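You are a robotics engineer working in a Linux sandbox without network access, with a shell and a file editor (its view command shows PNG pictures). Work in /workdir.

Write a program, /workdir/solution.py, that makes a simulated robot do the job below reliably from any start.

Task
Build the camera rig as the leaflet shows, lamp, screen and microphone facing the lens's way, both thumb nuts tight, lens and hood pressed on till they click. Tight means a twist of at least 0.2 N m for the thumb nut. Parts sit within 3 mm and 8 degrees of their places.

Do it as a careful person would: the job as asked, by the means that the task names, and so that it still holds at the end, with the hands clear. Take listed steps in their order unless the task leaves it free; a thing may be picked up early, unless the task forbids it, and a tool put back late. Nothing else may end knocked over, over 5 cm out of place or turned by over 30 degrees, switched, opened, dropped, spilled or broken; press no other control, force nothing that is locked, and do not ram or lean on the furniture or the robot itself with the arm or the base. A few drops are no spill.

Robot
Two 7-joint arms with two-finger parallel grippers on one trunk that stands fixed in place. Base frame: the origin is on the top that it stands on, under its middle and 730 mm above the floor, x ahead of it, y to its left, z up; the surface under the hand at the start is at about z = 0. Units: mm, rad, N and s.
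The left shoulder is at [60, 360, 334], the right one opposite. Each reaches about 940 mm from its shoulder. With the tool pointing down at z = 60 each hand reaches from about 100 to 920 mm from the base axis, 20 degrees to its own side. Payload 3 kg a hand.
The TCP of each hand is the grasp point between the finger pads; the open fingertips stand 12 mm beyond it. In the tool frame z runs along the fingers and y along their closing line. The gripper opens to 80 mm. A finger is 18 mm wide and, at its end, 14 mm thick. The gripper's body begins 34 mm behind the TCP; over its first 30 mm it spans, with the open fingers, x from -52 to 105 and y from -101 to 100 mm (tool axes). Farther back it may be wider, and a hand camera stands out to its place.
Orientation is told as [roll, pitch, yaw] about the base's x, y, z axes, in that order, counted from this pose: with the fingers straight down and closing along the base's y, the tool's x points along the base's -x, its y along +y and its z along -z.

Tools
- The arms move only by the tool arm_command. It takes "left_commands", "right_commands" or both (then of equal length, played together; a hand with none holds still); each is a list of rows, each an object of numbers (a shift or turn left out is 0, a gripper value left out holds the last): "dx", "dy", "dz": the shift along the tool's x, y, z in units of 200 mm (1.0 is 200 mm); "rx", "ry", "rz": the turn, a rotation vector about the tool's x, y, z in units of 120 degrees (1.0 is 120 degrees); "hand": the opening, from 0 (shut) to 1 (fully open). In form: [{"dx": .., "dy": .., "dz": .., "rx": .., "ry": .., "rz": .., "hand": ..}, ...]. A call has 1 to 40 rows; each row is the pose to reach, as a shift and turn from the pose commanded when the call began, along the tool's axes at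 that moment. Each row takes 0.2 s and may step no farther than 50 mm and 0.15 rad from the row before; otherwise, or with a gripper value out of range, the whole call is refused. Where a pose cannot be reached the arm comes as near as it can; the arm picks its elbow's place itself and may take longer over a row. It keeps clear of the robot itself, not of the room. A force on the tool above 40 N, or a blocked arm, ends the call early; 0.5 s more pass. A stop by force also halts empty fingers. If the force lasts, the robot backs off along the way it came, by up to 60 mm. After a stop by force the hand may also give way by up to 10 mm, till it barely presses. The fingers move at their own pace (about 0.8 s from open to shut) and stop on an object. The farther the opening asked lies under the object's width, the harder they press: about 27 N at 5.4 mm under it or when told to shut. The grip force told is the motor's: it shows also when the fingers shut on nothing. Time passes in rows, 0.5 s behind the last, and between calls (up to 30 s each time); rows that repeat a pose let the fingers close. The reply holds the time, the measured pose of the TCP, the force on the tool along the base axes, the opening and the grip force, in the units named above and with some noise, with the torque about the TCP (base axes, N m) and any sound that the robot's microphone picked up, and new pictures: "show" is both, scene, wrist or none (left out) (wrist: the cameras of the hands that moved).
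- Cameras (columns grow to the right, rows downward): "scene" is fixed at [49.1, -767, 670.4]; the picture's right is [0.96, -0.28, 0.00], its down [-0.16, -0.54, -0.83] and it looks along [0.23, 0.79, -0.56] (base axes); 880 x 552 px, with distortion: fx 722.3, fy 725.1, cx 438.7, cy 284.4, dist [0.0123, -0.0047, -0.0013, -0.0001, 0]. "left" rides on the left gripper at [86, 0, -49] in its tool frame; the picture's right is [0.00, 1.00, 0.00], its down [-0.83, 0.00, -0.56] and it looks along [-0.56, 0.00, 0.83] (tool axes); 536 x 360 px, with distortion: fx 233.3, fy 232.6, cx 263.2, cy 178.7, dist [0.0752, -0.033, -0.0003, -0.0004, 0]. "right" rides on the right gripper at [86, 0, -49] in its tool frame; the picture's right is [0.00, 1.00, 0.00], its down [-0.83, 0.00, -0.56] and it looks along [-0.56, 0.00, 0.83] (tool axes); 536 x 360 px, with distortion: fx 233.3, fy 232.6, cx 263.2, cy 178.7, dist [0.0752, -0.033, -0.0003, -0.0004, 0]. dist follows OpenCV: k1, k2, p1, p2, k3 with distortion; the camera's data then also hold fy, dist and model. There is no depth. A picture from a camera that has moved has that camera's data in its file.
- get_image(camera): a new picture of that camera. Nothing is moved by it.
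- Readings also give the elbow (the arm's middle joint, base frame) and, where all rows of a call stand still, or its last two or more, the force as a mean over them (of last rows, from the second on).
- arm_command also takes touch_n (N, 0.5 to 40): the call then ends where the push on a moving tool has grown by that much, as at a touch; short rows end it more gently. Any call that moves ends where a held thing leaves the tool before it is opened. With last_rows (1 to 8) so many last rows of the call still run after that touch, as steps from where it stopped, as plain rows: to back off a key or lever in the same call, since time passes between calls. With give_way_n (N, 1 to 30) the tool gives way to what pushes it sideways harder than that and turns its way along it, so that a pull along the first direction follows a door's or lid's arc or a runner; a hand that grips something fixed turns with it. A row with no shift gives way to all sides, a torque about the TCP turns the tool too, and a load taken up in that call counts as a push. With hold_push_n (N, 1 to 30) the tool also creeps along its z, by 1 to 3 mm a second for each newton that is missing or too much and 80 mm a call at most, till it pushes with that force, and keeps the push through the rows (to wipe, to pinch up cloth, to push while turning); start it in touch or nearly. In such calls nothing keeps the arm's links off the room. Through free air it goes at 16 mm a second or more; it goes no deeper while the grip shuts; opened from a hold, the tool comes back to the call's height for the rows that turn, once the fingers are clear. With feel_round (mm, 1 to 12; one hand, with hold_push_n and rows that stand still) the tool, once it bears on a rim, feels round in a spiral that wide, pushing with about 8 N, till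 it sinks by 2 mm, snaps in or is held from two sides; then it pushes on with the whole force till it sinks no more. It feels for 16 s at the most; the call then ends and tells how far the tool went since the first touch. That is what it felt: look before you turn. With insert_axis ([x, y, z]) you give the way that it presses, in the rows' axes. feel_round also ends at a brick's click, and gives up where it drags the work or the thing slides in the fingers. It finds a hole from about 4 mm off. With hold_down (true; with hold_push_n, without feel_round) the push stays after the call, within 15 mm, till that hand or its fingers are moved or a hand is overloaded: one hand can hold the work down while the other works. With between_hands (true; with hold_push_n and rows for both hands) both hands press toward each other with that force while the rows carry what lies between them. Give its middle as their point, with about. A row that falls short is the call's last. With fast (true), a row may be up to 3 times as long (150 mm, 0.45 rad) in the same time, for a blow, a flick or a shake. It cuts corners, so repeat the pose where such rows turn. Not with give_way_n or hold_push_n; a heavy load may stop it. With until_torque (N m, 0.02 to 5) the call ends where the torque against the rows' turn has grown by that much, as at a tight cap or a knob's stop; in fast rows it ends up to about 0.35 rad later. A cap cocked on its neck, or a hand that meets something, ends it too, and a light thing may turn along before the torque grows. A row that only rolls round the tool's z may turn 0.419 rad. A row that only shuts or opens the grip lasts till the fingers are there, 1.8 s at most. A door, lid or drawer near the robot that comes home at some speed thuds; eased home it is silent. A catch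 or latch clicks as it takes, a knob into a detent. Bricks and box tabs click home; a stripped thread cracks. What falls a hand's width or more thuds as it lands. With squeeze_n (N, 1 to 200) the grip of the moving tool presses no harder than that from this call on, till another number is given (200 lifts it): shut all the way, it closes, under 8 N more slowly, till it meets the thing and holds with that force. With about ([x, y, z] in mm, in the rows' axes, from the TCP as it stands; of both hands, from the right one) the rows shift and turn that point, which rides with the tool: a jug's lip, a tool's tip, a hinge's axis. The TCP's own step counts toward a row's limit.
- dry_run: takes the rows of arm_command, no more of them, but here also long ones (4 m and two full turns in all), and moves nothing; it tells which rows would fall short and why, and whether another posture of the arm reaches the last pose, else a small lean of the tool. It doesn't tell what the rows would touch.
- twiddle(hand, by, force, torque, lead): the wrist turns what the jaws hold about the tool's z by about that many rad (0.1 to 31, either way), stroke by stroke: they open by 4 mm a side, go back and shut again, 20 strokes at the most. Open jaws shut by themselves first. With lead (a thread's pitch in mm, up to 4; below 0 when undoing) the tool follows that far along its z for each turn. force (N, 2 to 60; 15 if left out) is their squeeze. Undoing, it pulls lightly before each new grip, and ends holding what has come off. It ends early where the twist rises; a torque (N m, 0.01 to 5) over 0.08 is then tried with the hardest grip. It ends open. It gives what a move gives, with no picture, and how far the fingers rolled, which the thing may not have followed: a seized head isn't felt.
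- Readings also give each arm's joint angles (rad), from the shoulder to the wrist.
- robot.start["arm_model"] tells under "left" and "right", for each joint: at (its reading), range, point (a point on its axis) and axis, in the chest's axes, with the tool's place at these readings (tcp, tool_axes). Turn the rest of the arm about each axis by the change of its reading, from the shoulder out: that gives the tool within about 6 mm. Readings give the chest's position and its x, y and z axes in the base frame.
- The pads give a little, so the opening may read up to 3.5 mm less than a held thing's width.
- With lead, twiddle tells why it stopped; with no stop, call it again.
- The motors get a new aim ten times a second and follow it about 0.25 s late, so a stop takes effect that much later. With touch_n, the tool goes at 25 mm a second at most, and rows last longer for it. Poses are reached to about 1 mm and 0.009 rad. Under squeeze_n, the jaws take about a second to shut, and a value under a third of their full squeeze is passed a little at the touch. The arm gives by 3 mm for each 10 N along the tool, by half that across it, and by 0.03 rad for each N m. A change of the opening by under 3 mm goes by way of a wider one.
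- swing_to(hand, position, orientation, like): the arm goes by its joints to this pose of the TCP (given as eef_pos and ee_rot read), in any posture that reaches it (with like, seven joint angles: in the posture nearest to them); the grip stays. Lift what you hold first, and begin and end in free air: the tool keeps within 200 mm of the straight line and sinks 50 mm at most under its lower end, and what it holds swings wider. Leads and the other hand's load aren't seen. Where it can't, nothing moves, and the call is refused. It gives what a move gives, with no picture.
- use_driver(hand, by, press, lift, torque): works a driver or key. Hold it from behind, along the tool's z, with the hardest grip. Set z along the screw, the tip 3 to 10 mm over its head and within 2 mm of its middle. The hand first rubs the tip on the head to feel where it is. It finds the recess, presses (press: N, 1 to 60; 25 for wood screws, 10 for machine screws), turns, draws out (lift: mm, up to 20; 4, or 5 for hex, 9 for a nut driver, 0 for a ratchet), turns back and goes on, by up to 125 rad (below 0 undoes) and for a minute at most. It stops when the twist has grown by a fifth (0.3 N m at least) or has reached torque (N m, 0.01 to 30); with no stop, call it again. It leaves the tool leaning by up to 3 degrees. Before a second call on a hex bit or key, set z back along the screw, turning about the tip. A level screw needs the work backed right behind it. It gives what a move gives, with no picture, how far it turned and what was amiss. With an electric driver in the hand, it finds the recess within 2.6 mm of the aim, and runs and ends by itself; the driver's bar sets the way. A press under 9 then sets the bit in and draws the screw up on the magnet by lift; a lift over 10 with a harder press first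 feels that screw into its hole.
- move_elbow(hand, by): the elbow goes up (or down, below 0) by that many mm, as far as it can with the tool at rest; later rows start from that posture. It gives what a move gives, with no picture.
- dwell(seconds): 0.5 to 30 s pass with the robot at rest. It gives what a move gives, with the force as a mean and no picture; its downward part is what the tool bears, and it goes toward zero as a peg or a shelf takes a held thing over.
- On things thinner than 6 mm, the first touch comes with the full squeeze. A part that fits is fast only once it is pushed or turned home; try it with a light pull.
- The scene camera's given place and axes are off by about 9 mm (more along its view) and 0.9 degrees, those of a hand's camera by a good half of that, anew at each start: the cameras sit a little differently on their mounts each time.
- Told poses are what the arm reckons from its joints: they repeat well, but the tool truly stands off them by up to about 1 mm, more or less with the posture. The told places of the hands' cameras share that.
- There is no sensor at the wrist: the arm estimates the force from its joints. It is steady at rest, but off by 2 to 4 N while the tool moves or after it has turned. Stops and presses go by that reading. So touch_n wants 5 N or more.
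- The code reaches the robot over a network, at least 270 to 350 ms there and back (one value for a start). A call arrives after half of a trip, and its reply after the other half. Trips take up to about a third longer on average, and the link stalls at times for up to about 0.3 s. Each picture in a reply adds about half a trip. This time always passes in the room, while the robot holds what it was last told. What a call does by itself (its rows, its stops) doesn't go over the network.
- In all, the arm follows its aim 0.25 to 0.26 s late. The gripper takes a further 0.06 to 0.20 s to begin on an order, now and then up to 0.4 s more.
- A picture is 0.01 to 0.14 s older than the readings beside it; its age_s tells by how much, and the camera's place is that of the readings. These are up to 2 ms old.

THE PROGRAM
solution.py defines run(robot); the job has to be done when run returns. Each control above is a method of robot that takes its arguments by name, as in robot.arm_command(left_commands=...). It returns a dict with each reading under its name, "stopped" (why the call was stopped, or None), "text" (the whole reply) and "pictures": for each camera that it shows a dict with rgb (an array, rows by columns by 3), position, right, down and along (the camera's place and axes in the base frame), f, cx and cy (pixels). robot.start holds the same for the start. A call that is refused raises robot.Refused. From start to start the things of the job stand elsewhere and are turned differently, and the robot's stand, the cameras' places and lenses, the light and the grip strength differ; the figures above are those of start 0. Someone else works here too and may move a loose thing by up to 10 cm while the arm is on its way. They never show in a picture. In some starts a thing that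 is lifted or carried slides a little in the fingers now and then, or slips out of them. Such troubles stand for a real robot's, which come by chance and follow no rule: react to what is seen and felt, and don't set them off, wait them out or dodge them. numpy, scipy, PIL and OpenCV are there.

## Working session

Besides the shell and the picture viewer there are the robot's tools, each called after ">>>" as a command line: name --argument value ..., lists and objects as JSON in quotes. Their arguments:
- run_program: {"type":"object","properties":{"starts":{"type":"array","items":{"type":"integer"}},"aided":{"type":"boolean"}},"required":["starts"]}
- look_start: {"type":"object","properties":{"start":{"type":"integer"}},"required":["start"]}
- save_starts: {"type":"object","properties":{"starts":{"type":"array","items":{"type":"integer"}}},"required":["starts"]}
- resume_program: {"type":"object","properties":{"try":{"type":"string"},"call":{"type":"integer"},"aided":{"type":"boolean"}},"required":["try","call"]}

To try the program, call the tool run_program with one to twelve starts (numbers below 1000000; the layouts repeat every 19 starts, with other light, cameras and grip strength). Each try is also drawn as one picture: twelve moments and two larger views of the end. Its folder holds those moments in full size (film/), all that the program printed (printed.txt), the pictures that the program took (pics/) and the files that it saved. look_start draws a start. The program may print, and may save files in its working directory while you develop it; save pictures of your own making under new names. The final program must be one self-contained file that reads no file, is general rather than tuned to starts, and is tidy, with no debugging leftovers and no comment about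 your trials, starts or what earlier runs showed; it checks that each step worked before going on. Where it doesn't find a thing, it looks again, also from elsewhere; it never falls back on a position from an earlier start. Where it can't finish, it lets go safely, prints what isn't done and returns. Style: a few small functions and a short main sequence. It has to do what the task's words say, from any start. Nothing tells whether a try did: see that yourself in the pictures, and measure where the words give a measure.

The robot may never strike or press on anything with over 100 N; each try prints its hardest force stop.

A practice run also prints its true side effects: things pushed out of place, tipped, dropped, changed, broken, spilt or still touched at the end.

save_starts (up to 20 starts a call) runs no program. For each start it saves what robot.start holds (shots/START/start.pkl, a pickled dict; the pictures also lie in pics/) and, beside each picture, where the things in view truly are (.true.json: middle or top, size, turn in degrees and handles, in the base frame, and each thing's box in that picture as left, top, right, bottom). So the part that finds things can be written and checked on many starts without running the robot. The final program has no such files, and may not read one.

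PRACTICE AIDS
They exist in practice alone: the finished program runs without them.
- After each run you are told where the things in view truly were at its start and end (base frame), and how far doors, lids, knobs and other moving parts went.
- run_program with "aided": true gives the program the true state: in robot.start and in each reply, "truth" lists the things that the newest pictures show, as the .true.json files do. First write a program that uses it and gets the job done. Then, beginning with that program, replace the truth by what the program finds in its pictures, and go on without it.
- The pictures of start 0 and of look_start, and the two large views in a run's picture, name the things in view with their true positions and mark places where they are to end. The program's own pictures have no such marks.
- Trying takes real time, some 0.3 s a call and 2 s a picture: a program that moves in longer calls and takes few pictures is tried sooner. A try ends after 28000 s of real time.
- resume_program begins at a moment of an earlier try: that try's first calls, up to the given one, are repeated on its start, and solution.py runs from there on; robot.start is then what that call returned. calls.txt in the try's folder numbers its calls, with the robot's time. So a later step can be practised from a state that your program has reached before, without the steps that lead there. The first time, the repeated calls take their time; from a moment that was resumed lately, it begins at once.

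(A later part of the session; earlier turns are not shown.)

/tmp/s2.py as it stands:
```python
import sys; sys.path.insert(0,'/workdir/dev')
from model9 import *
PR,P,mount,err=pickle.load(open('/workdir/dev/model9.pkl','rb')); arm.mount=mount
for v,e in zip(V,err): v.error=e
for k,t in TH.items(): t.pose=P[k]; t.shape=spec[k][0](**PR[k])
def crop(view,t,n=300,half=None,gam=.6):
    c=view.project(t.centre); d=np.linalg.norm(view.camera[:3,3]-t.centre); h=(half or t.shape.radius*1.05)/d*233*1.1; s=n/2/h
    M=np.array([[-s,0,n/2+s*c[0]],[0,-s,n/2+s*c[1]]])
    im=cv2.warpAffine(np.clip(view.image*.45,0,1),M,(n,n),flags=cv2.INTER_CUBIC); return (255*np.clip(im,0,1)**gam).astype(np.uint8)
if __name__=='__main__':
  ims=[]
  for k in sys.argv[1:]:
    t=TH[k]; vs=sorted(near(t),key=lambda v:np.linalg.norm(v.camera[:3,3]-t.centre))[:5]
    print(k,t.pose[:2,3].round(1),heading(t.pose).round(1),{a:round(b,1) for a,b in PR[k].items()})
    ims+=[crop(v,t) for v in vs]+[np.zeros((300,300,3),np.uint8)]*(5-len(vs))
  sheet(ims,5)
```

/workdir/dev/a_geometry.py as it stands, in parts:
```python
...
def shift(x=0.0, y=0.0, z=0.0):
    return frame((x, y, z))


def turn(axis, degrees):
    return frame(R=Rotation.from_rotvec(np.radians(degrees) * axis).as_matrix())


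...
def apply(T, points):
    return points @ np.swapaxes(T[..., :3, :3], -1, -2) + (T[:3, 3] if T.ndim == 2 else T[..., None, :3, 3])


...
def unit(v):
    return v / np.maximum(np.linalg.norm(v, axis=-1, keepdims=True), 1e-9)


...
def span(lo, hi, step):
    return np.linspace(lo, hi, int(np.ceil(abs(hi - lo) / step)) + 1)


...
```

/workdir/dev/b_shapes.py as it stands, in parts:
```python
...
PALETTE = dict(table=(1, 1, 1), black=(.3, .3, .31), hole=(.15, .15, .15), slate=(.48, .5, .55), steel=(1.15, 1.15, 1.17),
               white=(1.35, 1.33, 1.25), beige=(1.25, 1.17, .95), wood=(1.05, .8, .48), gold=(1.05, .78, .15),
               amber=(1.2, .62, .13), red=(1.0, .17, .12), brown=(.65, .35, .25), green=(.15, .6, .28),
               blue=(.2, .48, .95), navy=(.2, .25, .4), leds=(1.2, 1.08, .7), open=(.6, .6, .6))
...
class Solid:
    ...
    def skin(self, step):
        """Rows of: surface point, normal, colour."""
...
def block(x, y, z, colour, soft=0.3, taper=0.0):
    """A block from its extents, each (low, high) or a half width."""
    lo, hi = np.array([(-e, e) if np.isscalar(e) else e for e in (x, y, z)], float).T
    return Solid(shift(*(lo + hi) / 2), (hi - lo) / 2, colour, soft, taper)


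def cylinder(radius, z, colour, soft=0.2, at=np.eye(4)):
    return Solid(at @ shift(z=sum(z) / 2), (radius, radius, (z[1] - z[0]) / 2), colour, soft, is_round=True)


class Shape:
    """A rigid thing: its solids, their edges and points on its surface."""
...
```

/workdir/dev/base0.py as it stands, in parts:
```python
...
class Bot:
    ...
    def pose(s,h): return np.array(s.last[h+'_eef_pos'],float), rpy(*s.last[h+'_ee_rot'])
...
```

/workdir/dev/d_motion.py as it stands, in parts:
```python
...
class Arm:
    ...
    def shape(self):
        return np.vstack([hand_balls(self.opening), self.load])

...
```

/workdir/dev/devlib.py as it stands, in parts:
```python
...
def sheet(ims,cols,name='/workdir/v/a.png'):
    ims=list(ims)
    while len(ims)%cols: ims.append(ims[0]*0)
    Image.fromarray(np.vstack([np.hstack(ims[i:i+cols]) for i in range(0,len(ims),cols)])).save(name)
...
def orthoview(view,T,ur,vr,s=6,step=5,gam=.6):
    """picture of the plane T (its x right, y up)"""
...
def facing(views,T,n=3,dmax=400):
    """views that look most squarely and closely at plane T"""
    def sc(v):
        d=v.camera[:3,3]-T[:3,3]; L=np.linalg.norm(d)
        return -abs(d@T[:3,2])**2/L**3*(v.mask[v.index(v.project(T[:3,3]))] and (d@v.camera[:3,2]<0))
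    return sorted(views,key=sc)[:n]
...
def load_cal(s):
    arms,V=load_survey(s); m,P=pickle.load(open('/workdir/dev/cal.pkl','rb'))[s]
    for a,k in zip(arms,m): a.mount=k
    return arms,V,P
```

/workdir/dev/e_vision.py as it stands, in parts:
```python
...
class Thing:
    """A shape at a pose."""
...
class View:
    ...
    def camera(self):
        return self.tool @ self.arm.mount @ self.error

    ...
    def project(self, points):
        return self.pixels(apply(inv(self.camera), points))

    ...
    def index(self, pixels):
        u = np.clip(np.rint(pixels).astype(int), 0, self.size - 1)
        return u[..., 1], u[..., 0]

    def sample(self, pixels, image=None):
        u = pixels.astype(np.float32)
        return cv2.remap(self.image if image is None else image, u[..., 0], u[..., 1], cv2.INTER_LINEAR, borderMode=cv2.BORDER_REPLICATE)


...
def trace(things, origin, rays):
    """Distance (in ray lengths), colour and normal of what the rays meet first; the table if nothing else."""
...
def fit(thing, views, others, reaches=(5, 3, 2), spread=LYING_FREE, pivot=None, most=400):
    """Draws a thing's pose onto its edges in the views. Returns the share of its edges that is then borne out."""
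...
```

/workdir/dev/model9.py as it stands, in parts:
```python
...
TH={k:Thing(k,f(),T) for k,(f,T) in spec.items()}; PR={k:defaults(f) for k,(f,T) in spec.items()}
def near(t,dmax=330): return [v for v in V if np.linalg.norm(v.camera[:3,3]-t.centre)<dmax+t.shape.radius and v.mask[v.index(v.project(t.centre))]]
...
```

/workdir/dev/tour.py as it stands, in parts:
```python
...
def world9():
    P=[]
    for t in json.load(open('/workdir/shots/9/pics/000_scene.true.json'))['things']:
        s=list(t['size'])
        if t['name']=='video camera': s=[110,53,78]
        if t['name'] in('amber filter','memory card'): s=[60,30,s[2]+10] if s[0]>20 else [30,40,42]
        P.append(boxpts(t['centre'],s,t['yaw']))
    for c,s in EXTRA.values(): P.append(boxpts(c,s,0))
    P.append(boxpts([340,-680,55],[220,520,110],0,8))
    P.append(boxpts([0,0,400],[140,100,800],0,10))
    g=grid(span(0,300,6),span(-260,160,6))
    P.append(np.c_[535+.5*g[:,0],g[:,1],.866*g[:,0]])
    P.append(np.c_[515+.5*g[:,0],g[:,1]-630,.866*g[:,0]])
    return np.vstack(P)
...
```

View /workdir/v/a.png

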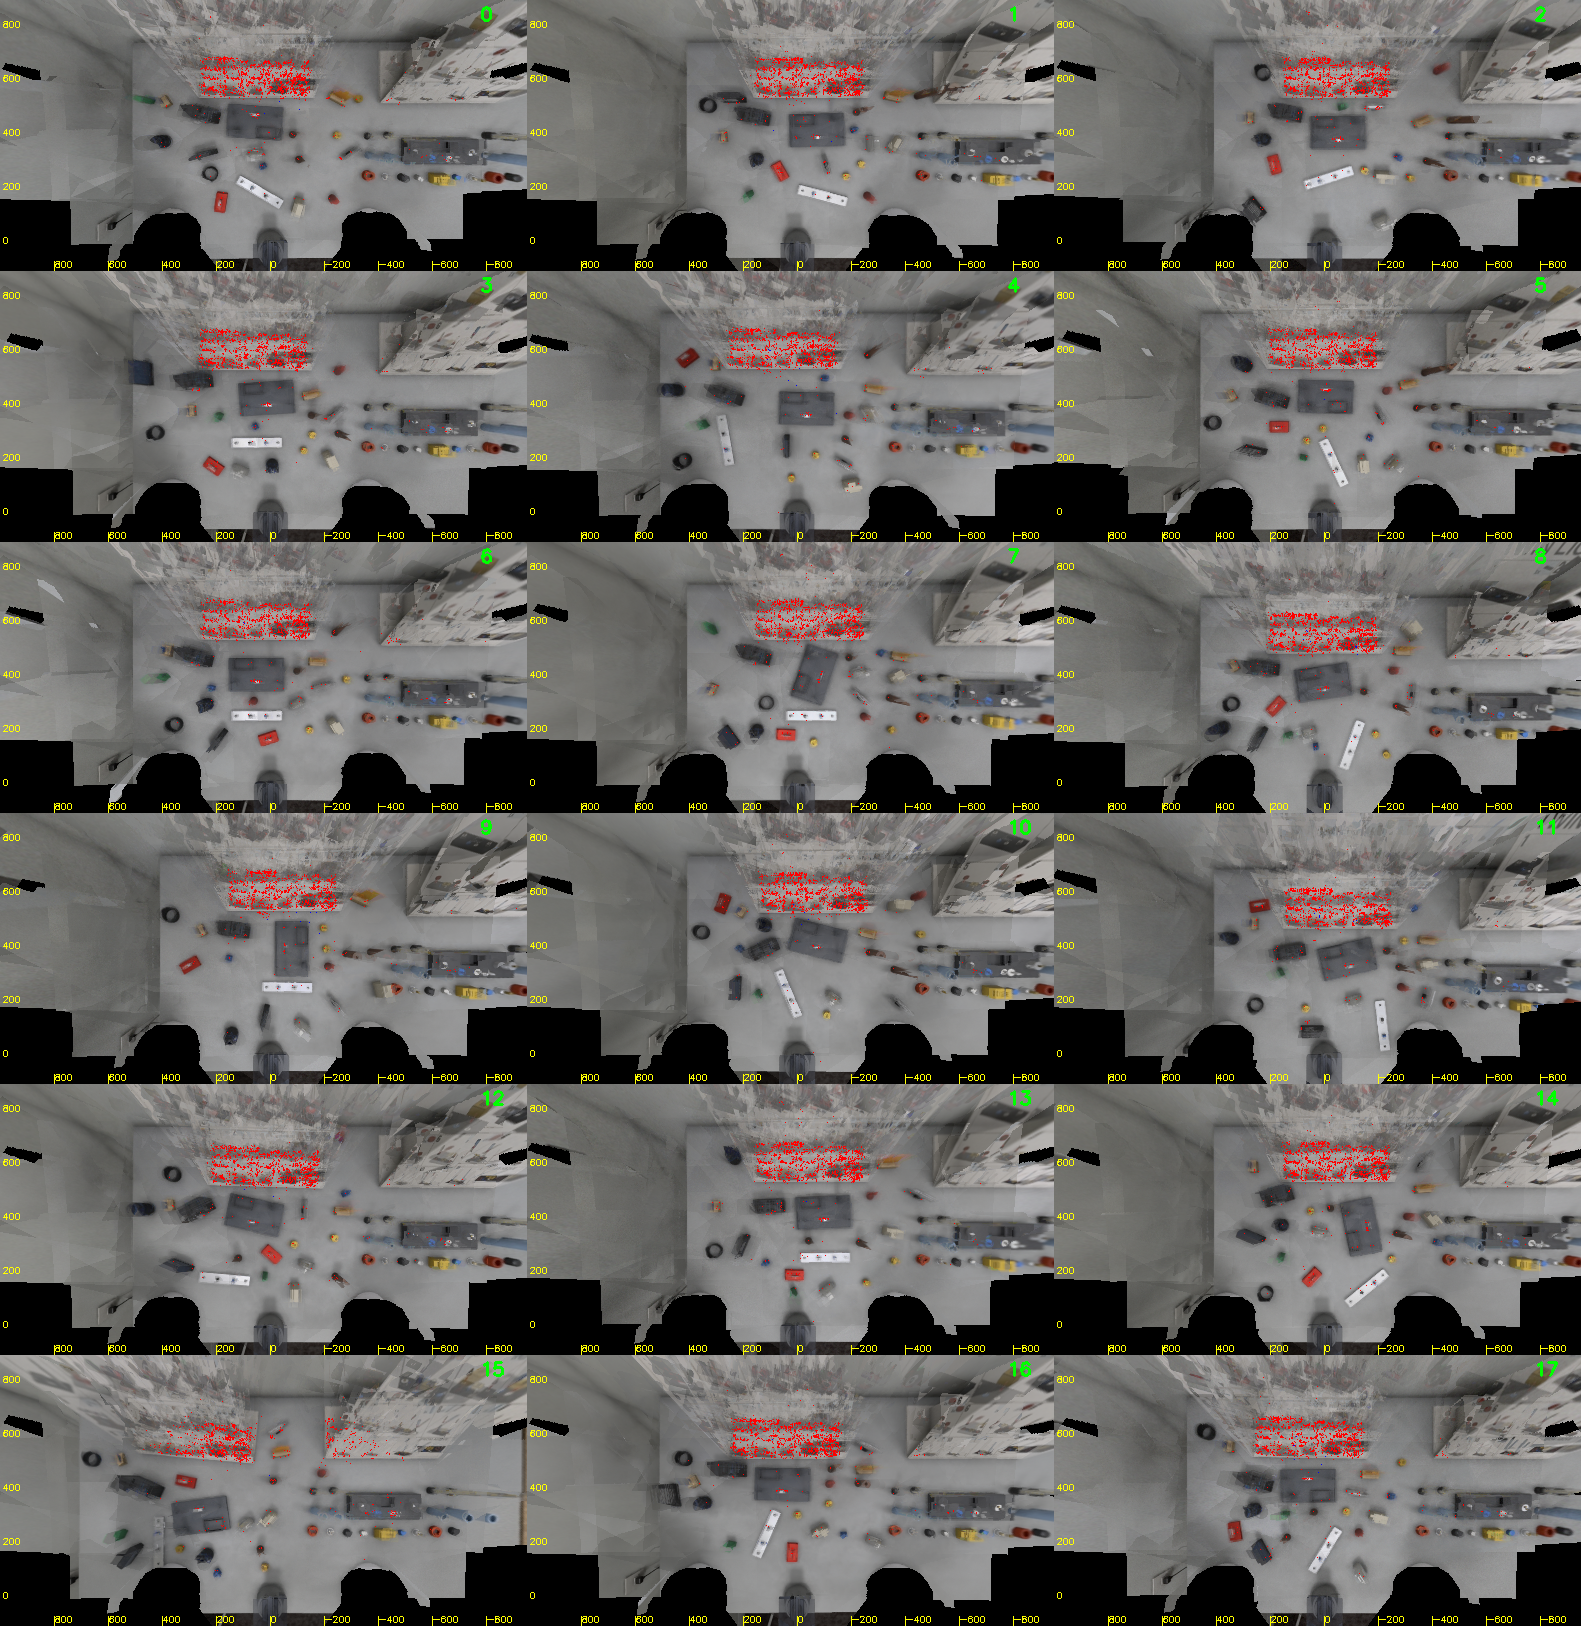

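```bash
cd /workdir/dev; python - <<'E'
import pickle
PR=pickle.load(open('model9.pkl','rb'))[0]
for k,p in PR.items(): print(k,{a:round(b,1) for a,b in p.items()})
E
cat > /tmp/m5.py <<'E'
import sys; sys.path.insert(0,'/tmp')
from s2 import *
ims=[]
for k in ('lens','hood','camera','base'):
    t=TH[k]; vs=sorted(near(t),key=lambda v:np.linalg.norm(v.camera[:3,3]-t.centre))
    vs=vs[:5] if k!='base' else vs[:15:3]
    ims+=[crop(v,t,half=t.shape.radius*1.15) for v in vs]+[np.zeros((300,300,3),np.uint8)]*(5-len(vs))
sheet(ims,5)
E
python /tmp/m5.py
```

```text
base {'h': 14.0, 'by': -25.1, 'bx': 16.9, 'bw': 5.0, 'bh': 21.7, 'rx': 76.1, 'ry': -25.1, 'rr': 4.0, 'rh': 118.8, 'tx': -45.0, 'ty': 35.8, 'tl': 34.8, 'tw': 20.8, 'twall': 4.4, 'th': 26.0, 'px': 55.0, 'py': 37.9, 'pw': 8.9, 'ph': 125.2, 'gx': 6.0, 'gy': 4.5, 'gh': 136.7}
camera {'w': 54.6, 'd': 22.9, 'h': 64.5, 'R': 24.5, 'r': 19.1, 'rz': 33.3, 'ry': 7.0, 'wx': -42.0, 'wl': 11.4, 'wd': 15.3, 'wy': 0.0, 'sx': 39.9, 'sw': 1.6, 'sl': 12.3, 'lw': 4.1, 'll': 14.6, 'hx': 17.9, 'hy': 20.7, 'hh': 78.3, 'ht': 4.8}
bar {'l': 91.8, 'w': 17.9, 'h': 7.9, 'hx': 76.0, 'hr': 4.6, 'ax': -24.0, 'al': 5.9, 'aw': 4.4, 'ah': 19.7, 'bx': 34.1, 'bl': 4.4, 'bw': 6.0, 'bh': 19.7}
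plate {'l': 35.0, 'w': 20.0, 'h': 12.0, 'pl': 16.1, 'pw': 5.0, 'ph': 20.6}
mount {'l': 10.0, 'w': 11.9, 'h': 22.2, 'pl': 4.5, 'pw': 6.0, 'ph': 33.8}
card {'t': 1.1, 'w': 12.0, 'z': 37.2, 'hl': 14.9, 'hw': 20.0, 'hh': 15.7}
filt {'t': 0.0, 'w': 25.3, 'z': 63.4, 'hl': 31.9, 'hw': 15.2, 'hh': 17.6}
bank {'l': 30.3, 'w': 16.3, 'h': 39.8}
battery {'l': 9.2, 'w': 12.0, 'h': 40.5}
nut {'r': 13.5, 'h': 14.1, 'i': 4.0}
nut2 {'r': 13.6, 'h': 14.1, 'i': 4.1}
grip {'r': 13.9, 'h': 91.0, 'i': 4.2}
grip2 {'r': 13.9, 'h': 91.1, 'i': 4.3}
hood {'R': 26.0, 'h': 25.0, 'i': 23.4, 'r': 21.5, 's': 10.4}
lens {'R': 24.0, 'a': 6.7, 'b': 44.0, 'h': 52.4, 'r': 20.7, 'g': 17.0, 'm': 13.9, 'b0': 38.0, 'b1': 40.5}
monitor {'l': 42.0, 'w': 10.0, 'h': 62.2, 'sl': 39.4, 's0': 2.3, 's1': 58.1}
wind {'r': 14.4, 'h': 32.9, 's': -0.2}
mic {'r': 8.5, 'z': 25.5, 'y0': -39.4, 'y1': 36.7, 'fl': 8.6, 'fw': 8.8, 'fh': 20.1}
lamp {'l': 27.3, 'y0': -10.5, 'y1': 17.3, 'h': 49.6, 'gy': -13.8, 'gh': 36.0, 'gx': 24.0}
```

View /workdir/v/a.png

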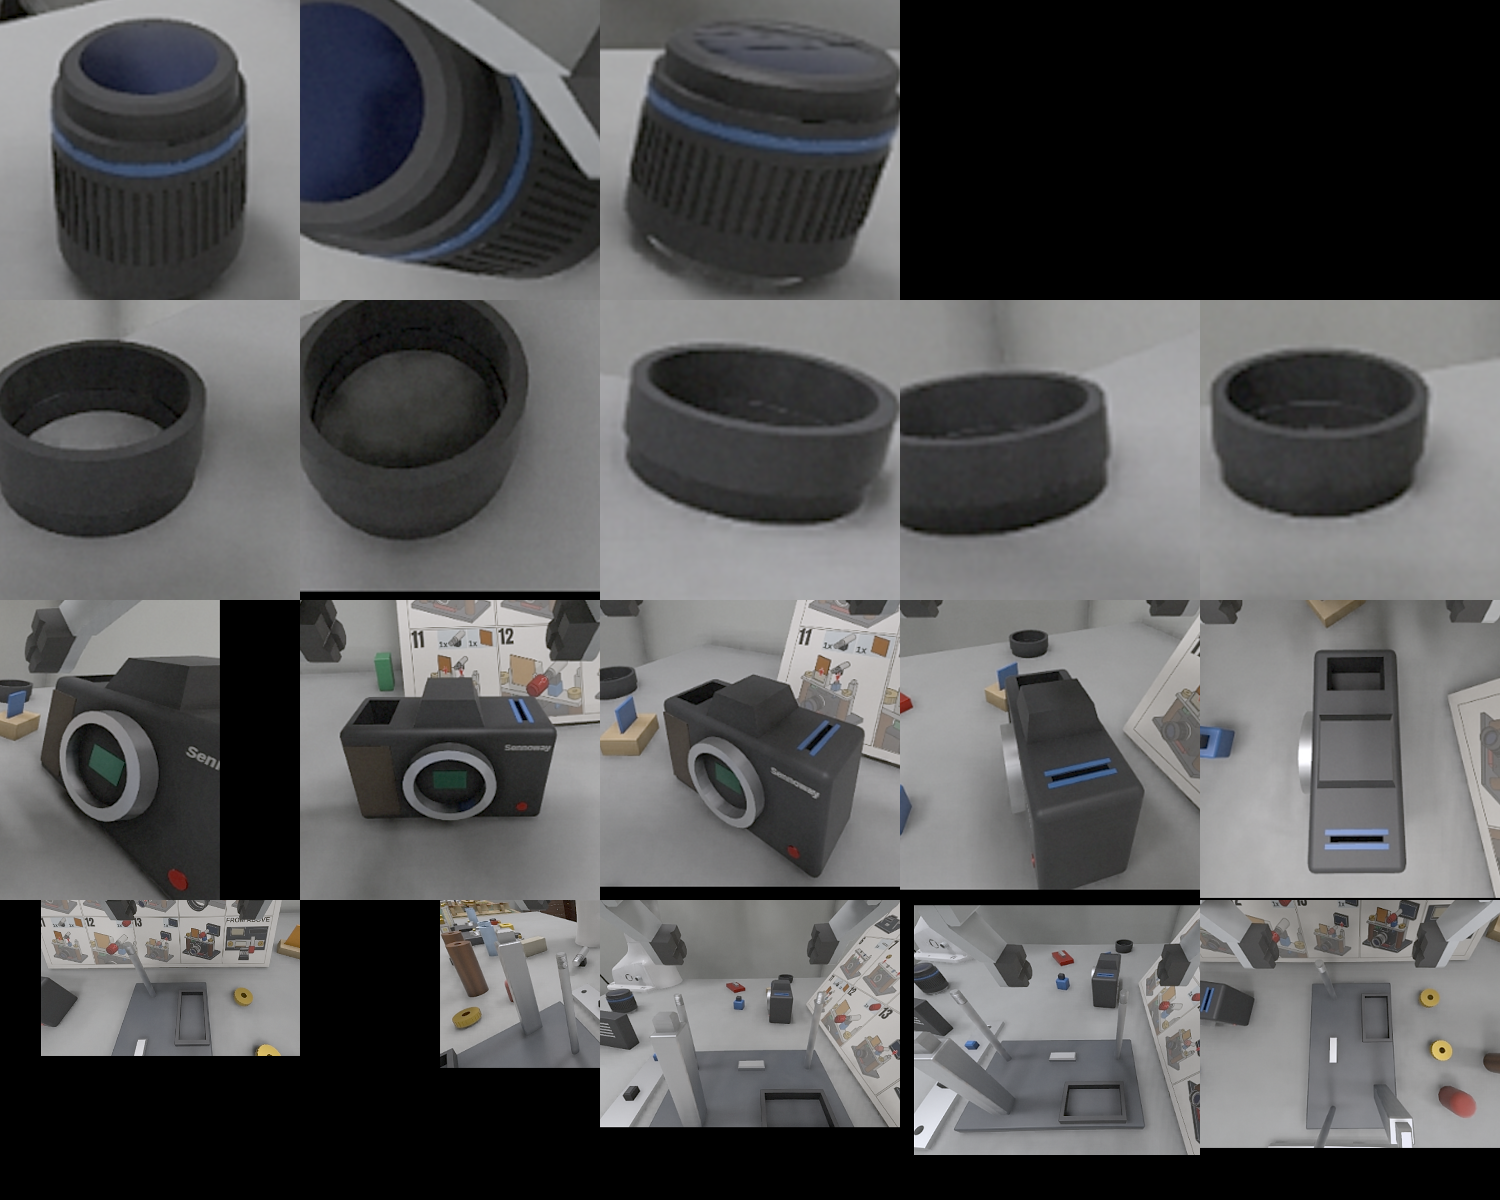

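```bash
cd /workdir/dev; cat > /tmp/m6.py <<'E'
import sys; sys.path.insert(0,'/tmp')
from s2 import *
ims=[]
M=TH['camera'].pose@shift(0,0,64.3)
for v in facing(V,M@shift(-42),3): ims.append(orthoview(v,M,(-60,-20),(-25,25),10,gam=.4))
ims.append(orthoview(facing(V,M@shift(40),1)[0],M,(20,60),(-25,25),10,gam=.4))
M=TH['camera'].pose@shift(0,-30,33)@turn(X,90)
v=[v for v in facing(V,M,9) if (v.camera[:3,3]-M[:3,3])@M[:3,2]>0][0]
ims+=[orthoview(v,M,(-40,0),(-25,25),10),orthoview(v,M,(0,40),(-25,25),10)]
M=TH['camera'].pose@shift(0,-23,33)@turn(X,90)
ims.append(orthoview(v,M,(-60,-20),(-35,15),10))
M=TH['camera'].pose@shift(0,23,33)@turn(X,90)
v=[v for v in facing(V,M,40) if (v.camera[:3,3]-M[:3,3])@M[:3,2]<0][0]
ims.append(orthoview(v,M,(-60,60),(-75,75),10/3))
ims=[cv2.resize(i,(400,500)) for i in ims]
sheet(ims,4)
E
python /tmp/m6.py
```

```text
(no output)
```

View /workdir/v/a.png

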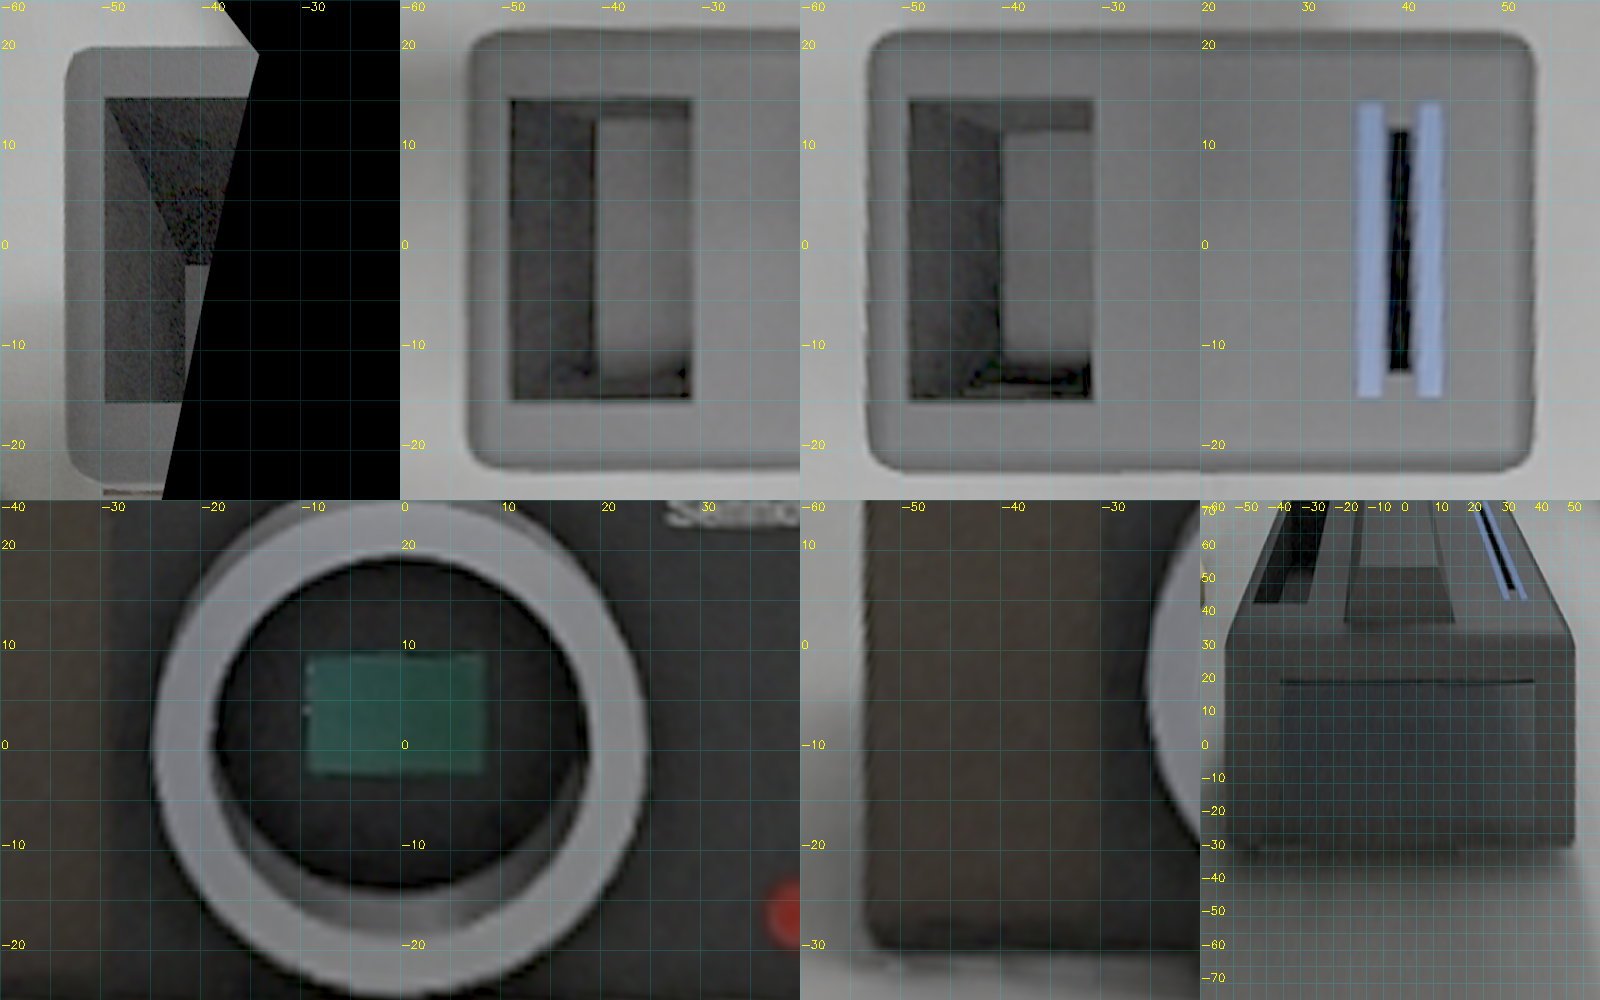

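```bash
cd /workdir/dev; cat > f_parts.py <<'E'
from e_vision import *
# ---------------------------------------------------------------- the parts: origin under the middle, front towards -y

FORWARD = turn(X, 90)


def peg(x, y, z, colour, at=(0, 0)):
    sides = (at[0] - x, at[0] + x), (at[1] - y, at[1] + y)
    return block(*sides, (z[0], z[1] - 1.5), colour, 0), block(*sides, (z[1] - 1.5, z[1]), colour, 0, 1)


def disc(radius, z, colour, at=np.eye(4)):
    return cylinder(radius, (z - 0.1, z + 0.05), colour, 0, at)


def patch(x, y, z, colour):
    return block(x, y, (z - 0.1, z + 0.05), colour, 0)


SHAPES = {
    'baseplate': Shape(
        block(100, 60, (0, 14), 'slate', 1.5), *peg(17.5, 5.7, (14, 22), 'steel', (0, -25)),
        *[cylinder(4, (14, 119), 'steel', 0.8, shift(x, -25)) for x in (-76, 76)],
        *[block((-79.8, -10.2), y, (14, 26), 'black', 0) for y in ((15.2, 19.6), (52.4, 56.8))],
        *[block(x, (19.6, 52.4), (14, 26), 'black', 0) for x in ((-79.8, -75.4), (-14.6, -10.2))],
        block((46, 64), (29, 47), (14, 125), 'steel', 1), *peg(6, 4.5, (125, 137), 'steel', (55, 38))),
    'power bank': Shape(block(30, 16, (0, 40), 'beige', 1)),
    'release plate': Shape(block(35, 20, (0, 12), 'red', 1), *peg(16, 5, (12, 21), 'steel')),
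    'camera': Shape(
        block(55, 23, (0, 64.3), 'black', 3), block(18, 20.7, (64.3, 78.3), 'black', 0, 4.8),
        cylinder(24.5, (23, 30), 'steel', 0, shift(z=33.2) @ FORWARD), disc(19.1, 30, 'black', shift(z=33.2) @ FORWARD),
        patch((-49.25, -30.75), 15.25, 64.3, 'hole'), patch((38.7, 41.3), 12.3, 64.3, 'hole'),
        *[patch(x, 14.7, 64.3, 'blue') for x in ((35.8, 38.3), (41.7, 44.2))]),
    'memory card': Shape(block(1.1, 12, (0, 32), 'blue', 0.2), step=2),
    'battery': Shape(block(9, 15, (0, 42), 'green', 1)),
    'side grip': Shape(cylinder(13.9, (0, 91), 'brown', 0), disc(4.25, 91, 'hole')),
    'bridge bar': Shape(block(92, 18, (0, 8), 'steel', 0.5), *[disc(4.5, 8, 'hole', shift(x)) for x in (-76, 76)],
                        *peg(6, 4.5, (8, 20), 'black', (-24, 0)), *peg(4.5, 6, (8, 20), 'blue', (34, 0))),
    'thumb nut': Shape(cylinder(13.5, (0, 14), 'gold', 0), disc(4.1, 14, 'hole')),
    'lens': Shape(cylinder(18.7, (0, 7), 'steel', 0), cylinder(24, (7, 44), 'black', 0), cylinder(24.1, (38, 40.5), 'blue', 0),
                  cylinder(21, (44, 52.2), 'black', 0.5), disc(17, 52.2, 'navy')),
    'hood': Shape(cylinder(25.3, (0, 8), 'black', 0), cylinder(26.8, (8, 22), 'black', 0), disc(23.2, 22, 'open')),
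    'shock mount': Shape(block(10, 12, (0, 22), 'blue', 2), *peg(4.5, 6, (22, 34), 'black')),
    'lamp': Shape(block(28, 11, (0, 52), 'white', 1), block(22, (-11.05, -10.9), (8, 48), 'leds', 0),
                  *[block(x, (-17.3, -11), (0, 40), 'white') for x in ((-28, -23), (23, 28))]),
    'microphone': Shape(
        block(8.6, 8.8, (0, 18), 'black', 0.5), cylinder(9.5, (-35, 13), 'steel', 1, shift(z=25.5) @ FORWARD),
        cylinder(8.2, (13, 43), 'steel', 1.5, shift(z=25.5) @ FORWARD),
        *[cylinder(8.3, (y, y + 1.4), 'black', 0, shift(z=25.5) @ FORWARD) for y in span(18, 38.8, 4.2)], step=2),
    'filter': Shape(block(25, 1.5, (0, 58), 'amber', 0.2)),
    'windscreen': Shape(cylinder(14.6, (0, 31), 'red', 0), cylinder(12.8, (31, 35.3), 'red', 0), cylinder(8.5, (35.3, 38.3), 'red', 0)),
    'monitor': Shape(block(42, 10, (0, 62), 'black', 2), block(38.5, (-10.05, -9.9), (14, 58), 'navy', 0),
                     *[block(26, (9.9, 10.05), (z, z + 2.4), 'steel', 0) for z in span(26.8, 50.8, 6)]),
}
HOLDERS = {'memory card': block(15, 20, (-5, 11), 'wood', 0.5), 'filter': block(32, 15, (-5, 12), 'wood', 0.5)}
E
cat >> devlib.py <<'E'
TRUE_NAMES={'rig baseplate':'baseplate','video camera':'camera','camera battery':'battery','video lamp':'lamp','amber filter':'filter','camera lens':'lens'}
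TRUE_OFF={'camera':shift(0,3.5),'lamp':shift(0,3.15),'microphone':shift(0,4),'monitor':turn(Z,180),'memory card':shift(z=5),'filter':shift(z=5)}
def truth_poses(things):
    out=[]
    for t in things:
        n=TRUE_NAMES.get(t['name'],t['name']); out.append((n,shift(*t['centre'][:2])@turn(Z,t['yaw'])@TRUE_OFF.get(n,np.eye(4))))
    return out
def truth_start(s): return truth_poses(json.load(open(f'/workdir/shots/{s}/pics/000_scene.true.json'))['things'])
E
cat > /tmp/p1.py <<'E'
import sys; sys.path.insert(0,'/workdir/dev')
from devlib import *
from f_parts import *
SH={k:Shape(*s.solids,HOLDERS[k]) if k in HOLDERS else s for k,s in SHAPES.items()}
rows=[]; res={}
for s in range(0,19):
    arms,V,P=load_cal(s); TH=[Thing(n,SH[n],T) for n,T in truth_start(s)]
    for t in TH:
        vs=[v for v in V if v.mask[v.index(v.project(t.centre))]]; T0=t.pose
        sup=fit(t,vs,TH,(3,2),most=150); res.setdefault(t.name,[]).append(np.r_[len(vs),sup,gap(T0,t.pose)[[0,1,5]]])
        for vi,v in enumerate(vs):
            k=RNG.choice(len(t.shape.skin),150); sk=t.shape.skin[k]; w=apply(t.pose,sk[:,:3]); n=sk[:,3:6]@t.pose[:3,:3].T; eye=v.camera[:3,3]
            tt,col,nn=trace(TH,eye,w-eye); u=v.project(w)
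            ok=(tt>.995)&((unit(eye-w)*n).sum(1)>.3)&v.mask[v.index(u)]
            c=v.sample(u[None])[0]
            rows+= [(s,list(SH).index(t.name),col[i],n[i,2],*c[i]) for i in np.flatnonzero(ok)]
np.save('/tmp/rows.npy',np.array(rows))
np.set_printoptions(precision=2,suppress=True,linewidth=150)
for k,r in res.items(): r=np.array(r); print(k.ljust(14),len(r),'min',r[:,:2].min(0),'mean',r.mean(0),'sd',r[:,2:].std(0))
E
time python /tmp/p1.py
cat > /tmp/p2.py <<'E'
import sys; sys.path.insert(0,'/workdir/dev')
from f_parts import *
np.set_printoptions(precision=2,suppress=True,linewidth=170)
R=np.load('/tmp/rows.npy')
for i,n in enumerate(SHAPES):
  for c,cn in enumerate(PALETTE):
    for nm,sel in(('top',R[:,3]>.7),('side',abs(R[:,3])<.3)):
        r=R[(R[:,1]==i)&(R[:,2]==c)&sel][:,4:]
        if len(r)>150:
            L=np.log(r+.05); f=np.c_[L.mean(1),L[:,0]-L[:,1],L[:,2]-L[:,1]]
            print(n.ljust(14),cn.ljust(6),nm.ljust(4),str(len(r)).ljust(6),np.median(r,0),np.median(f,0),(np.percentile(f,84,0)-np.percentile(f,16,0))/2)
E
python /tmp/p2.py
```

```text
baseplate      19 min [7.   0.58] mean [10.47  0.65  0.05  0.11 -0.04] sd [0.51 0.47 0.28]
camera         19 min [6.   0.65] mean [ 7.79  0.75 -0.1   0.56 -0.  ] sd [0.51 0.52 0.36]
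battery        19 min [5.   0.34] mean [ 7.84  0.76 -0.07  0.1  -0.17] sd [0.39 0.79 0.7 ]
memory card    19 min [3.   0.48] mean [ 8.21  0.61 -0.07  0.36  0.11] sd [0.64 0.68 0.32]
side grip      38 min [6.   0.44] mean [ 8.13  0.75  0.02 -0.04 -9.99] sd [ 0.59  0.61 29.1 ]
bridge bar     19 min [5.   0.72] mean [ 7.84  0.79 -0.2   0.02 -0.09] sd [0.52 0.48 0.3 ]
lamp           17 min [5.   0.55] mean [7.71 0.65 0.36 0.22 0.03] sd [0.4  0.53 0.29]
filter         19 min [7.   0.44] mean [ 8.68  0.55  0.07 -0.1   0.32] sd [0.61 0.54 0.51]
shock mount    18 min [5.   0.54] mean [ 8.    0.74 -0.18  0.22  0.36] sd [0.48 0.59 1.03]
microphone     19 min [6.   0.57] mean [ 8.11  0.64 -0.09 -0.42 -0.01] sd [0.48 0.56 0.32]
windscreen     19 min [5.   0.22] mean [ 7.74  0.64 -0.06  0.02  0.07] sd [ 0.48  0.52 36.15]
monitor        18 min [2.   0.43] mean [6.83 0.6  0.06 0.01 0.01] sd [0.81 0.46 0.45]
power bank     19 min [5.   0.67] mean [ 7.16  0.74 -0.08 -0.05 -0.01] sd [0.64 0.71 0.35]
thumb nut      22 min [6.   0.56] mean [  7.95   0.63  -0.13  -0.24 -14.22] sd [ 0.66  0.66 24.64]
release plate  18 min [6.   0.65] mean [8.17 0.76 0.06 0.14 0.1 ] sd [0.54 0.44 0.34]
lens           2 min [7.   0.58] mean [ 7.5   0.59 -0.3  -0.1  -8.06] sd [0.48 0.36 6.46]
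baseplate      table  top  433    [0.59 0.59 0.6 ] [-0.45 -0.01  0.02] [0.23 0.01 0.02]
baseplate      black  top  413    [0.34 0.34 0.36] [-0.92 -0.    0.04] [0.25 0.02 0.02]
baseplate      black  side 227    [0.14 0.14 0.14] [-1.67 -0.    0.04] [0.48 0.03 0.04]
baseplate      slate  top  6337   [0.47 0.48 0.52] [-0.61 -0.02  0.07] [0.22 0.02 0.02]
baseplate      slate  side 223    [0.33 0.34 0.35] [-0.95 -0.01  0.03] [0.39 0.02 0.03]
baseplate      steel  top  423    [0.97 0.97 1.  ] [0.03 0.   0.03] [0.41 0.01 0.02]
baseplate      steel  side 836    [0.49 0.5  0.52] [-0.6  -0.01  0.03] [0.32 0.02 0.03]
power bank     table  top  458    [1.03 1.01 0.96] [ 0.05  0.03 -0.06] [0.17 0.01 0.02]
power bank     table  side 349    [0.64 0.62 0.59] [-0.4   0.01 -0.03] [0.27 0.02 0.03]
power bank     beige  top  2821   [1.29 1.23 1.11] [ 0.23  0.04 -0.1 ] [0.13 0.01 0.01]
power bank     beige  side 2595   [0.59 0.56 0.49] [-0.53  0.05 -0.13] [0.19 0.02 0.03]
release plate  table  top  600    [0.96 0.62 0.62] [-0.28  0.39 -0.01] [0.27 0.22 0.02]
release plate  table  side 332    [0.69 0.59 0.59] [-0.39  0.15  0.  ] [0.25 0.09 0.01]
release plate  steel  top  1160   [1.06 0.89 0.9 ] [-0.01  0.11  0.01] [0.47 0.2  0.02]
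release plate  steel  side 329    [0.61 0.29 0.28] [-0.86  0.56 -0.03] [0.36 0.4  0.05]
release plate  red    top  4471   [1.06 0.29 0.24] [-0.73  1.3  -0.16] [0.43 0.23 0.07]
release plate  red    side 1021   [0.58 0.18 0.16] [-1.17  1.09 -0.12] [0.4  0.47 0.09]
camera         table  top  260    [0.66 0.65 0.65] [-0.35  0.    0.01] [0.4  0.01 0.02]
camera         black  top  2421   [0.32 0.32 0.35] [-0.97 -0.    0.04] [0.27 0.03 0.04]
camera         black  side 1435   [0.2  0.19 0.19] [-1.4   0.01  0.01] [0.27 0.04 0.04]
camera         hole   top  403    [0.08 0.08 0.08] [-2.02 -0.    0.03] [0.7  0.08 0.07]
camera         steel  top  173    [0.82 0.82 0.83] [-0.13 -0.    0.03] [0.56 0.01 0.02]
memory card    table  top  678    [0.78 0.72 0.69] [-0.26  0.08 -0.11] [0.24 0.06 0.13]
memory card    table  side 528    [0.61 0.59 0.56] [-0.46  0.04 -0.05] [0.2  0.03 0.05]
memory card    wood   top  2771   [0.9  0.76 0.6 ] [-0.24  0.16 -0.24] [0.26 0.03 0.07]
memory card    wood   side 1919   [0.54 0.46 0.35] [-0.71  0.16 -0.27] [0.26 0.05 0.12]
memory card    blue   top  226    [0.38 0.46 0.68] [-0.62 -0.16  0.34] [0.21 0.13 0.12]
memory card    blue   side 1149   [0.26 0.33 0.48] [-0.9  -0.16  0.36] [0.27 0.22 0.24]
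battery        table  top  490    [0.71 0.87 0.76] [-0.2  -0.19 -0.12] [0.21 0.1  0.07]
battery        table  side 690    [0.56 0.62 0.58] [-0.46 -0.08 -0.06] [0.3  0.08 0.06]
battery        green  top  1754   [0.45 0.84 0.58] [-0.42 -0.56 -0.34] [0.22 0.12 0.06]
battery        green  side 3477   [0.24 0.43 0.3 ] [-1.01 -0.5  -0.33] [0.29 0.21 0.12]
side grip      table  side 183    [0.6  0.57 0.58] [-0.46  0.03 -0.  ] [0.29 0.03 0.02]
side grip      hole   top  2096   [0.15 0.06 0.03] [-2.12  0.49 -0.23] [0.76 0.19 0.15]
side grip      brown  top  2656   [0.68 0.52 0.46] [-0.52  0.25 -0.13] [0.23 0.09 0.08]
side grip      brown  side 7308   [0.34 0.25 0.21] [-1.16  0.24 -0.14] [0.2  0.08 0.07]
bridge bar     table  top  654    [1.15 1.15 1.17] [0.19 0.   0.02] [0.22 0.01 0.01]
bridge bar     table  side 237    [0.73 0.73 0.74] [-0.24 -0.    0.01] [0.18 0.01 0.01]
bridge bar     black  top  197    [0.47 0.47 0.48] [-0.65  0.    0.02] [0.61 0.02 0.02]
bridge bar     hole   top  496    [0.53 0.52 0.53] [-0.55  0.    0.01] [0.45 0.02 0.02]
bridge bar     steel  top  5348   [1.54 1.54 1.59] [ 0.47 -0.    0.03] [0.26 0.01 0.02]
bridge bar     steel  side 744    [0.75 0.75 0.77] [-0.22 -0.    0.01] [0.3  0.01 0.02]
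bridge bar     blue   top  216    [0.54 0.71 1.07] [-0.22 -0.21  0.37] [0.41 0.17 0.18]
thumb nut      table  side 355    [0.62 0.61 0.59] [-0.42  0.02 -0.02] [0.16 0.02 0.03]
thumb nut      hole   top  2309   [0.44 0.3  0.03] [-1.44  0.33 -1.25] [0.67 0.13 0.35]
thumb nut      hole   side 179    [0.89 0.69 0.27] [-0.51  0.23 -0.87] [0.39 0.03 0.17]
thumb nut      gold   top  4906   [1.22 1.   0.47] [-0.11  0.2  -0.78] [0.32 0.05 0.21]
thumb nut      gold   side 2126   [0.6  0.51 0.3 ] [-0.69  0.19 -0.6 ] [0.26 0.09 0.4 ]
lens           black  top  159    [0.3  0.31 0.33] [-1.02 -0.    0.06] [0.33 0.03 0.06]
lens           navy   top  338    [0.04 0.06 0.15] [-2.08 -0.11  0.55] [0.45 0.08 0.17]
shock mount    table  top  603    [0.72 0.75 0.86] [-0.2  -0.05  0.13] [0.22 0.05 0.1 ]
shock mount    table  side 526    [0.64 0.66 0.72] [-0.33 -0.03  0.08] [0.23 0.03 0.06]
shock mount    black  top  928    [0.32 0.35 0.42] [-0.88 -0.05  0.14] [0.37 0.08 0.15]
shock mount    black  side 458    [0.15 0.19 0.3 ] [-1.37 -0.25  0.43] [0.38 0.16 0.17]
shock mount    blue   top  1309   [0.38 0.52 0.82] [-0.51 -0.27  0.43] [0.23 0.12 0.1 ]
shock mount    blue   side 1884   [0.24 0.34 0.54] [-0.89 -0.28  0.43] [0.28 0.16 0.17]
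lamp           table  top  338    [1.05 1.05 1.04] [ 0.09  0.01 -0.  ] [0.16 0.01 0.01]
lamp           table  side 295    [0.72 0.73 0.71] [-0.26  0.   -0.01] [0.25 0.01 0.02]
lamp           white  top  1541   [1.43 1.42 1.41] [ 0.38  0.01 -0.01] [0.14 0.01 0.01]
lamp           white  side 2020   [0.66 0.65 0.63] [-0.36  0.01 -0.03] [0.22 0.01 0.02]
lamp           leds   side 361    [0.68 0.63 0.52] [-0.43  0.06 -0.18] [0.19 0.02 0.06]
microphone     table  side 151    [0.42 0.42 0.42] [-0.74  0.    0.01] [0.34 0.02 0.02]
microphone     black  top  623    [0.66 0.65 0.66] [-0.35  0.    0.01] [0.41 0.01 0.02]
microphone     black  side 705    [0.2  0.2  0.19] [-1.4  0.  -0. ] [0.57 0.03 0.03]
microphone     steel  top  2726   [0.98 0.97 0.99] [0.03 0.   0.02] [0.37 0.01 0.02]
microphone     steel  side 1028   [0.66 0.66 0.66] [-0.34  0.    0.  ] [0.19 0.02 0.02]
filter         table  top  557    [0.95 0.76 0.62] [-0.23  0.12 -0.15] [0.2  0.16 0.23]
filter         table  side 333    [0.66 0.61 0.55] [-0.41  0.06 -0.07] [0.21 0.06 0.07]
filter         wood   top  2233   [0.95 0.77 0.56] [-0.24  0.18 -0.28] [0.22 0.05 0.08]
filter         wood   side 1186   [0.57 0.47 0.34] [-0.69  0.17 -0.3 ] [0.27 0.05 0.1 ]
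filter         amber  top  208    [1.03 0.66 0.26] [-0.46  0.44 -0.77] [0.27 0.08 0.31]
filter         amber  side 1670   [0.85 0.51 0.17] [-0.73  0.49 -0.94] [0.18 0.04 0.19]
windscreen     table  side 153    [0.58 0.53 0.53] [-0.52  0.09 -0.  ] [0.21 0.06 0.02]
windscreen     red    top  3496   [0.89 0.39 0.36] [-0.58  0.78 -0.07] [0.22 0.26 0.04]
windscreen     red    side 2973   [0.48 0.26 0.24] [-1.    0.56 -0.05] [0.27 0.25 0.04]
monitor        table  top  242    [0.72 0.72 0.72] [-0.26 -0.    0.01] [0.34 0.01 0.02]
monitor        table  side 264    [0.57 0.57 0.57] [-0.47 -0.    0.01] [0.33 0.01 0.02]
monitor        black  top  1310   [0.36 0.36 0.37] [-0.89  0.    0.03] [0.29 0.02 0.02]
monitor        black  side 1998   [0.21 0.22 0.22] [-1.32 -0.    0.01] [0.46 0.03 0.04]
monitor        steel  top  296    [0.5  0.5  0.51] [-0.6  -0.    0.01] [0.33 0.02 0.02]
monitor        steel  side 168    [0.46 0.46 0.47] [-0.67 -0.    0.01] [0.33 0.02 0.02]
monitor        navy   side 697    [0.23 0.26 0.33] [-1.14 -0.1   0.17] [0.2  0.05 0.07]
real	0m30.703s
user	0m30.431s
sys	0m0.345s
```

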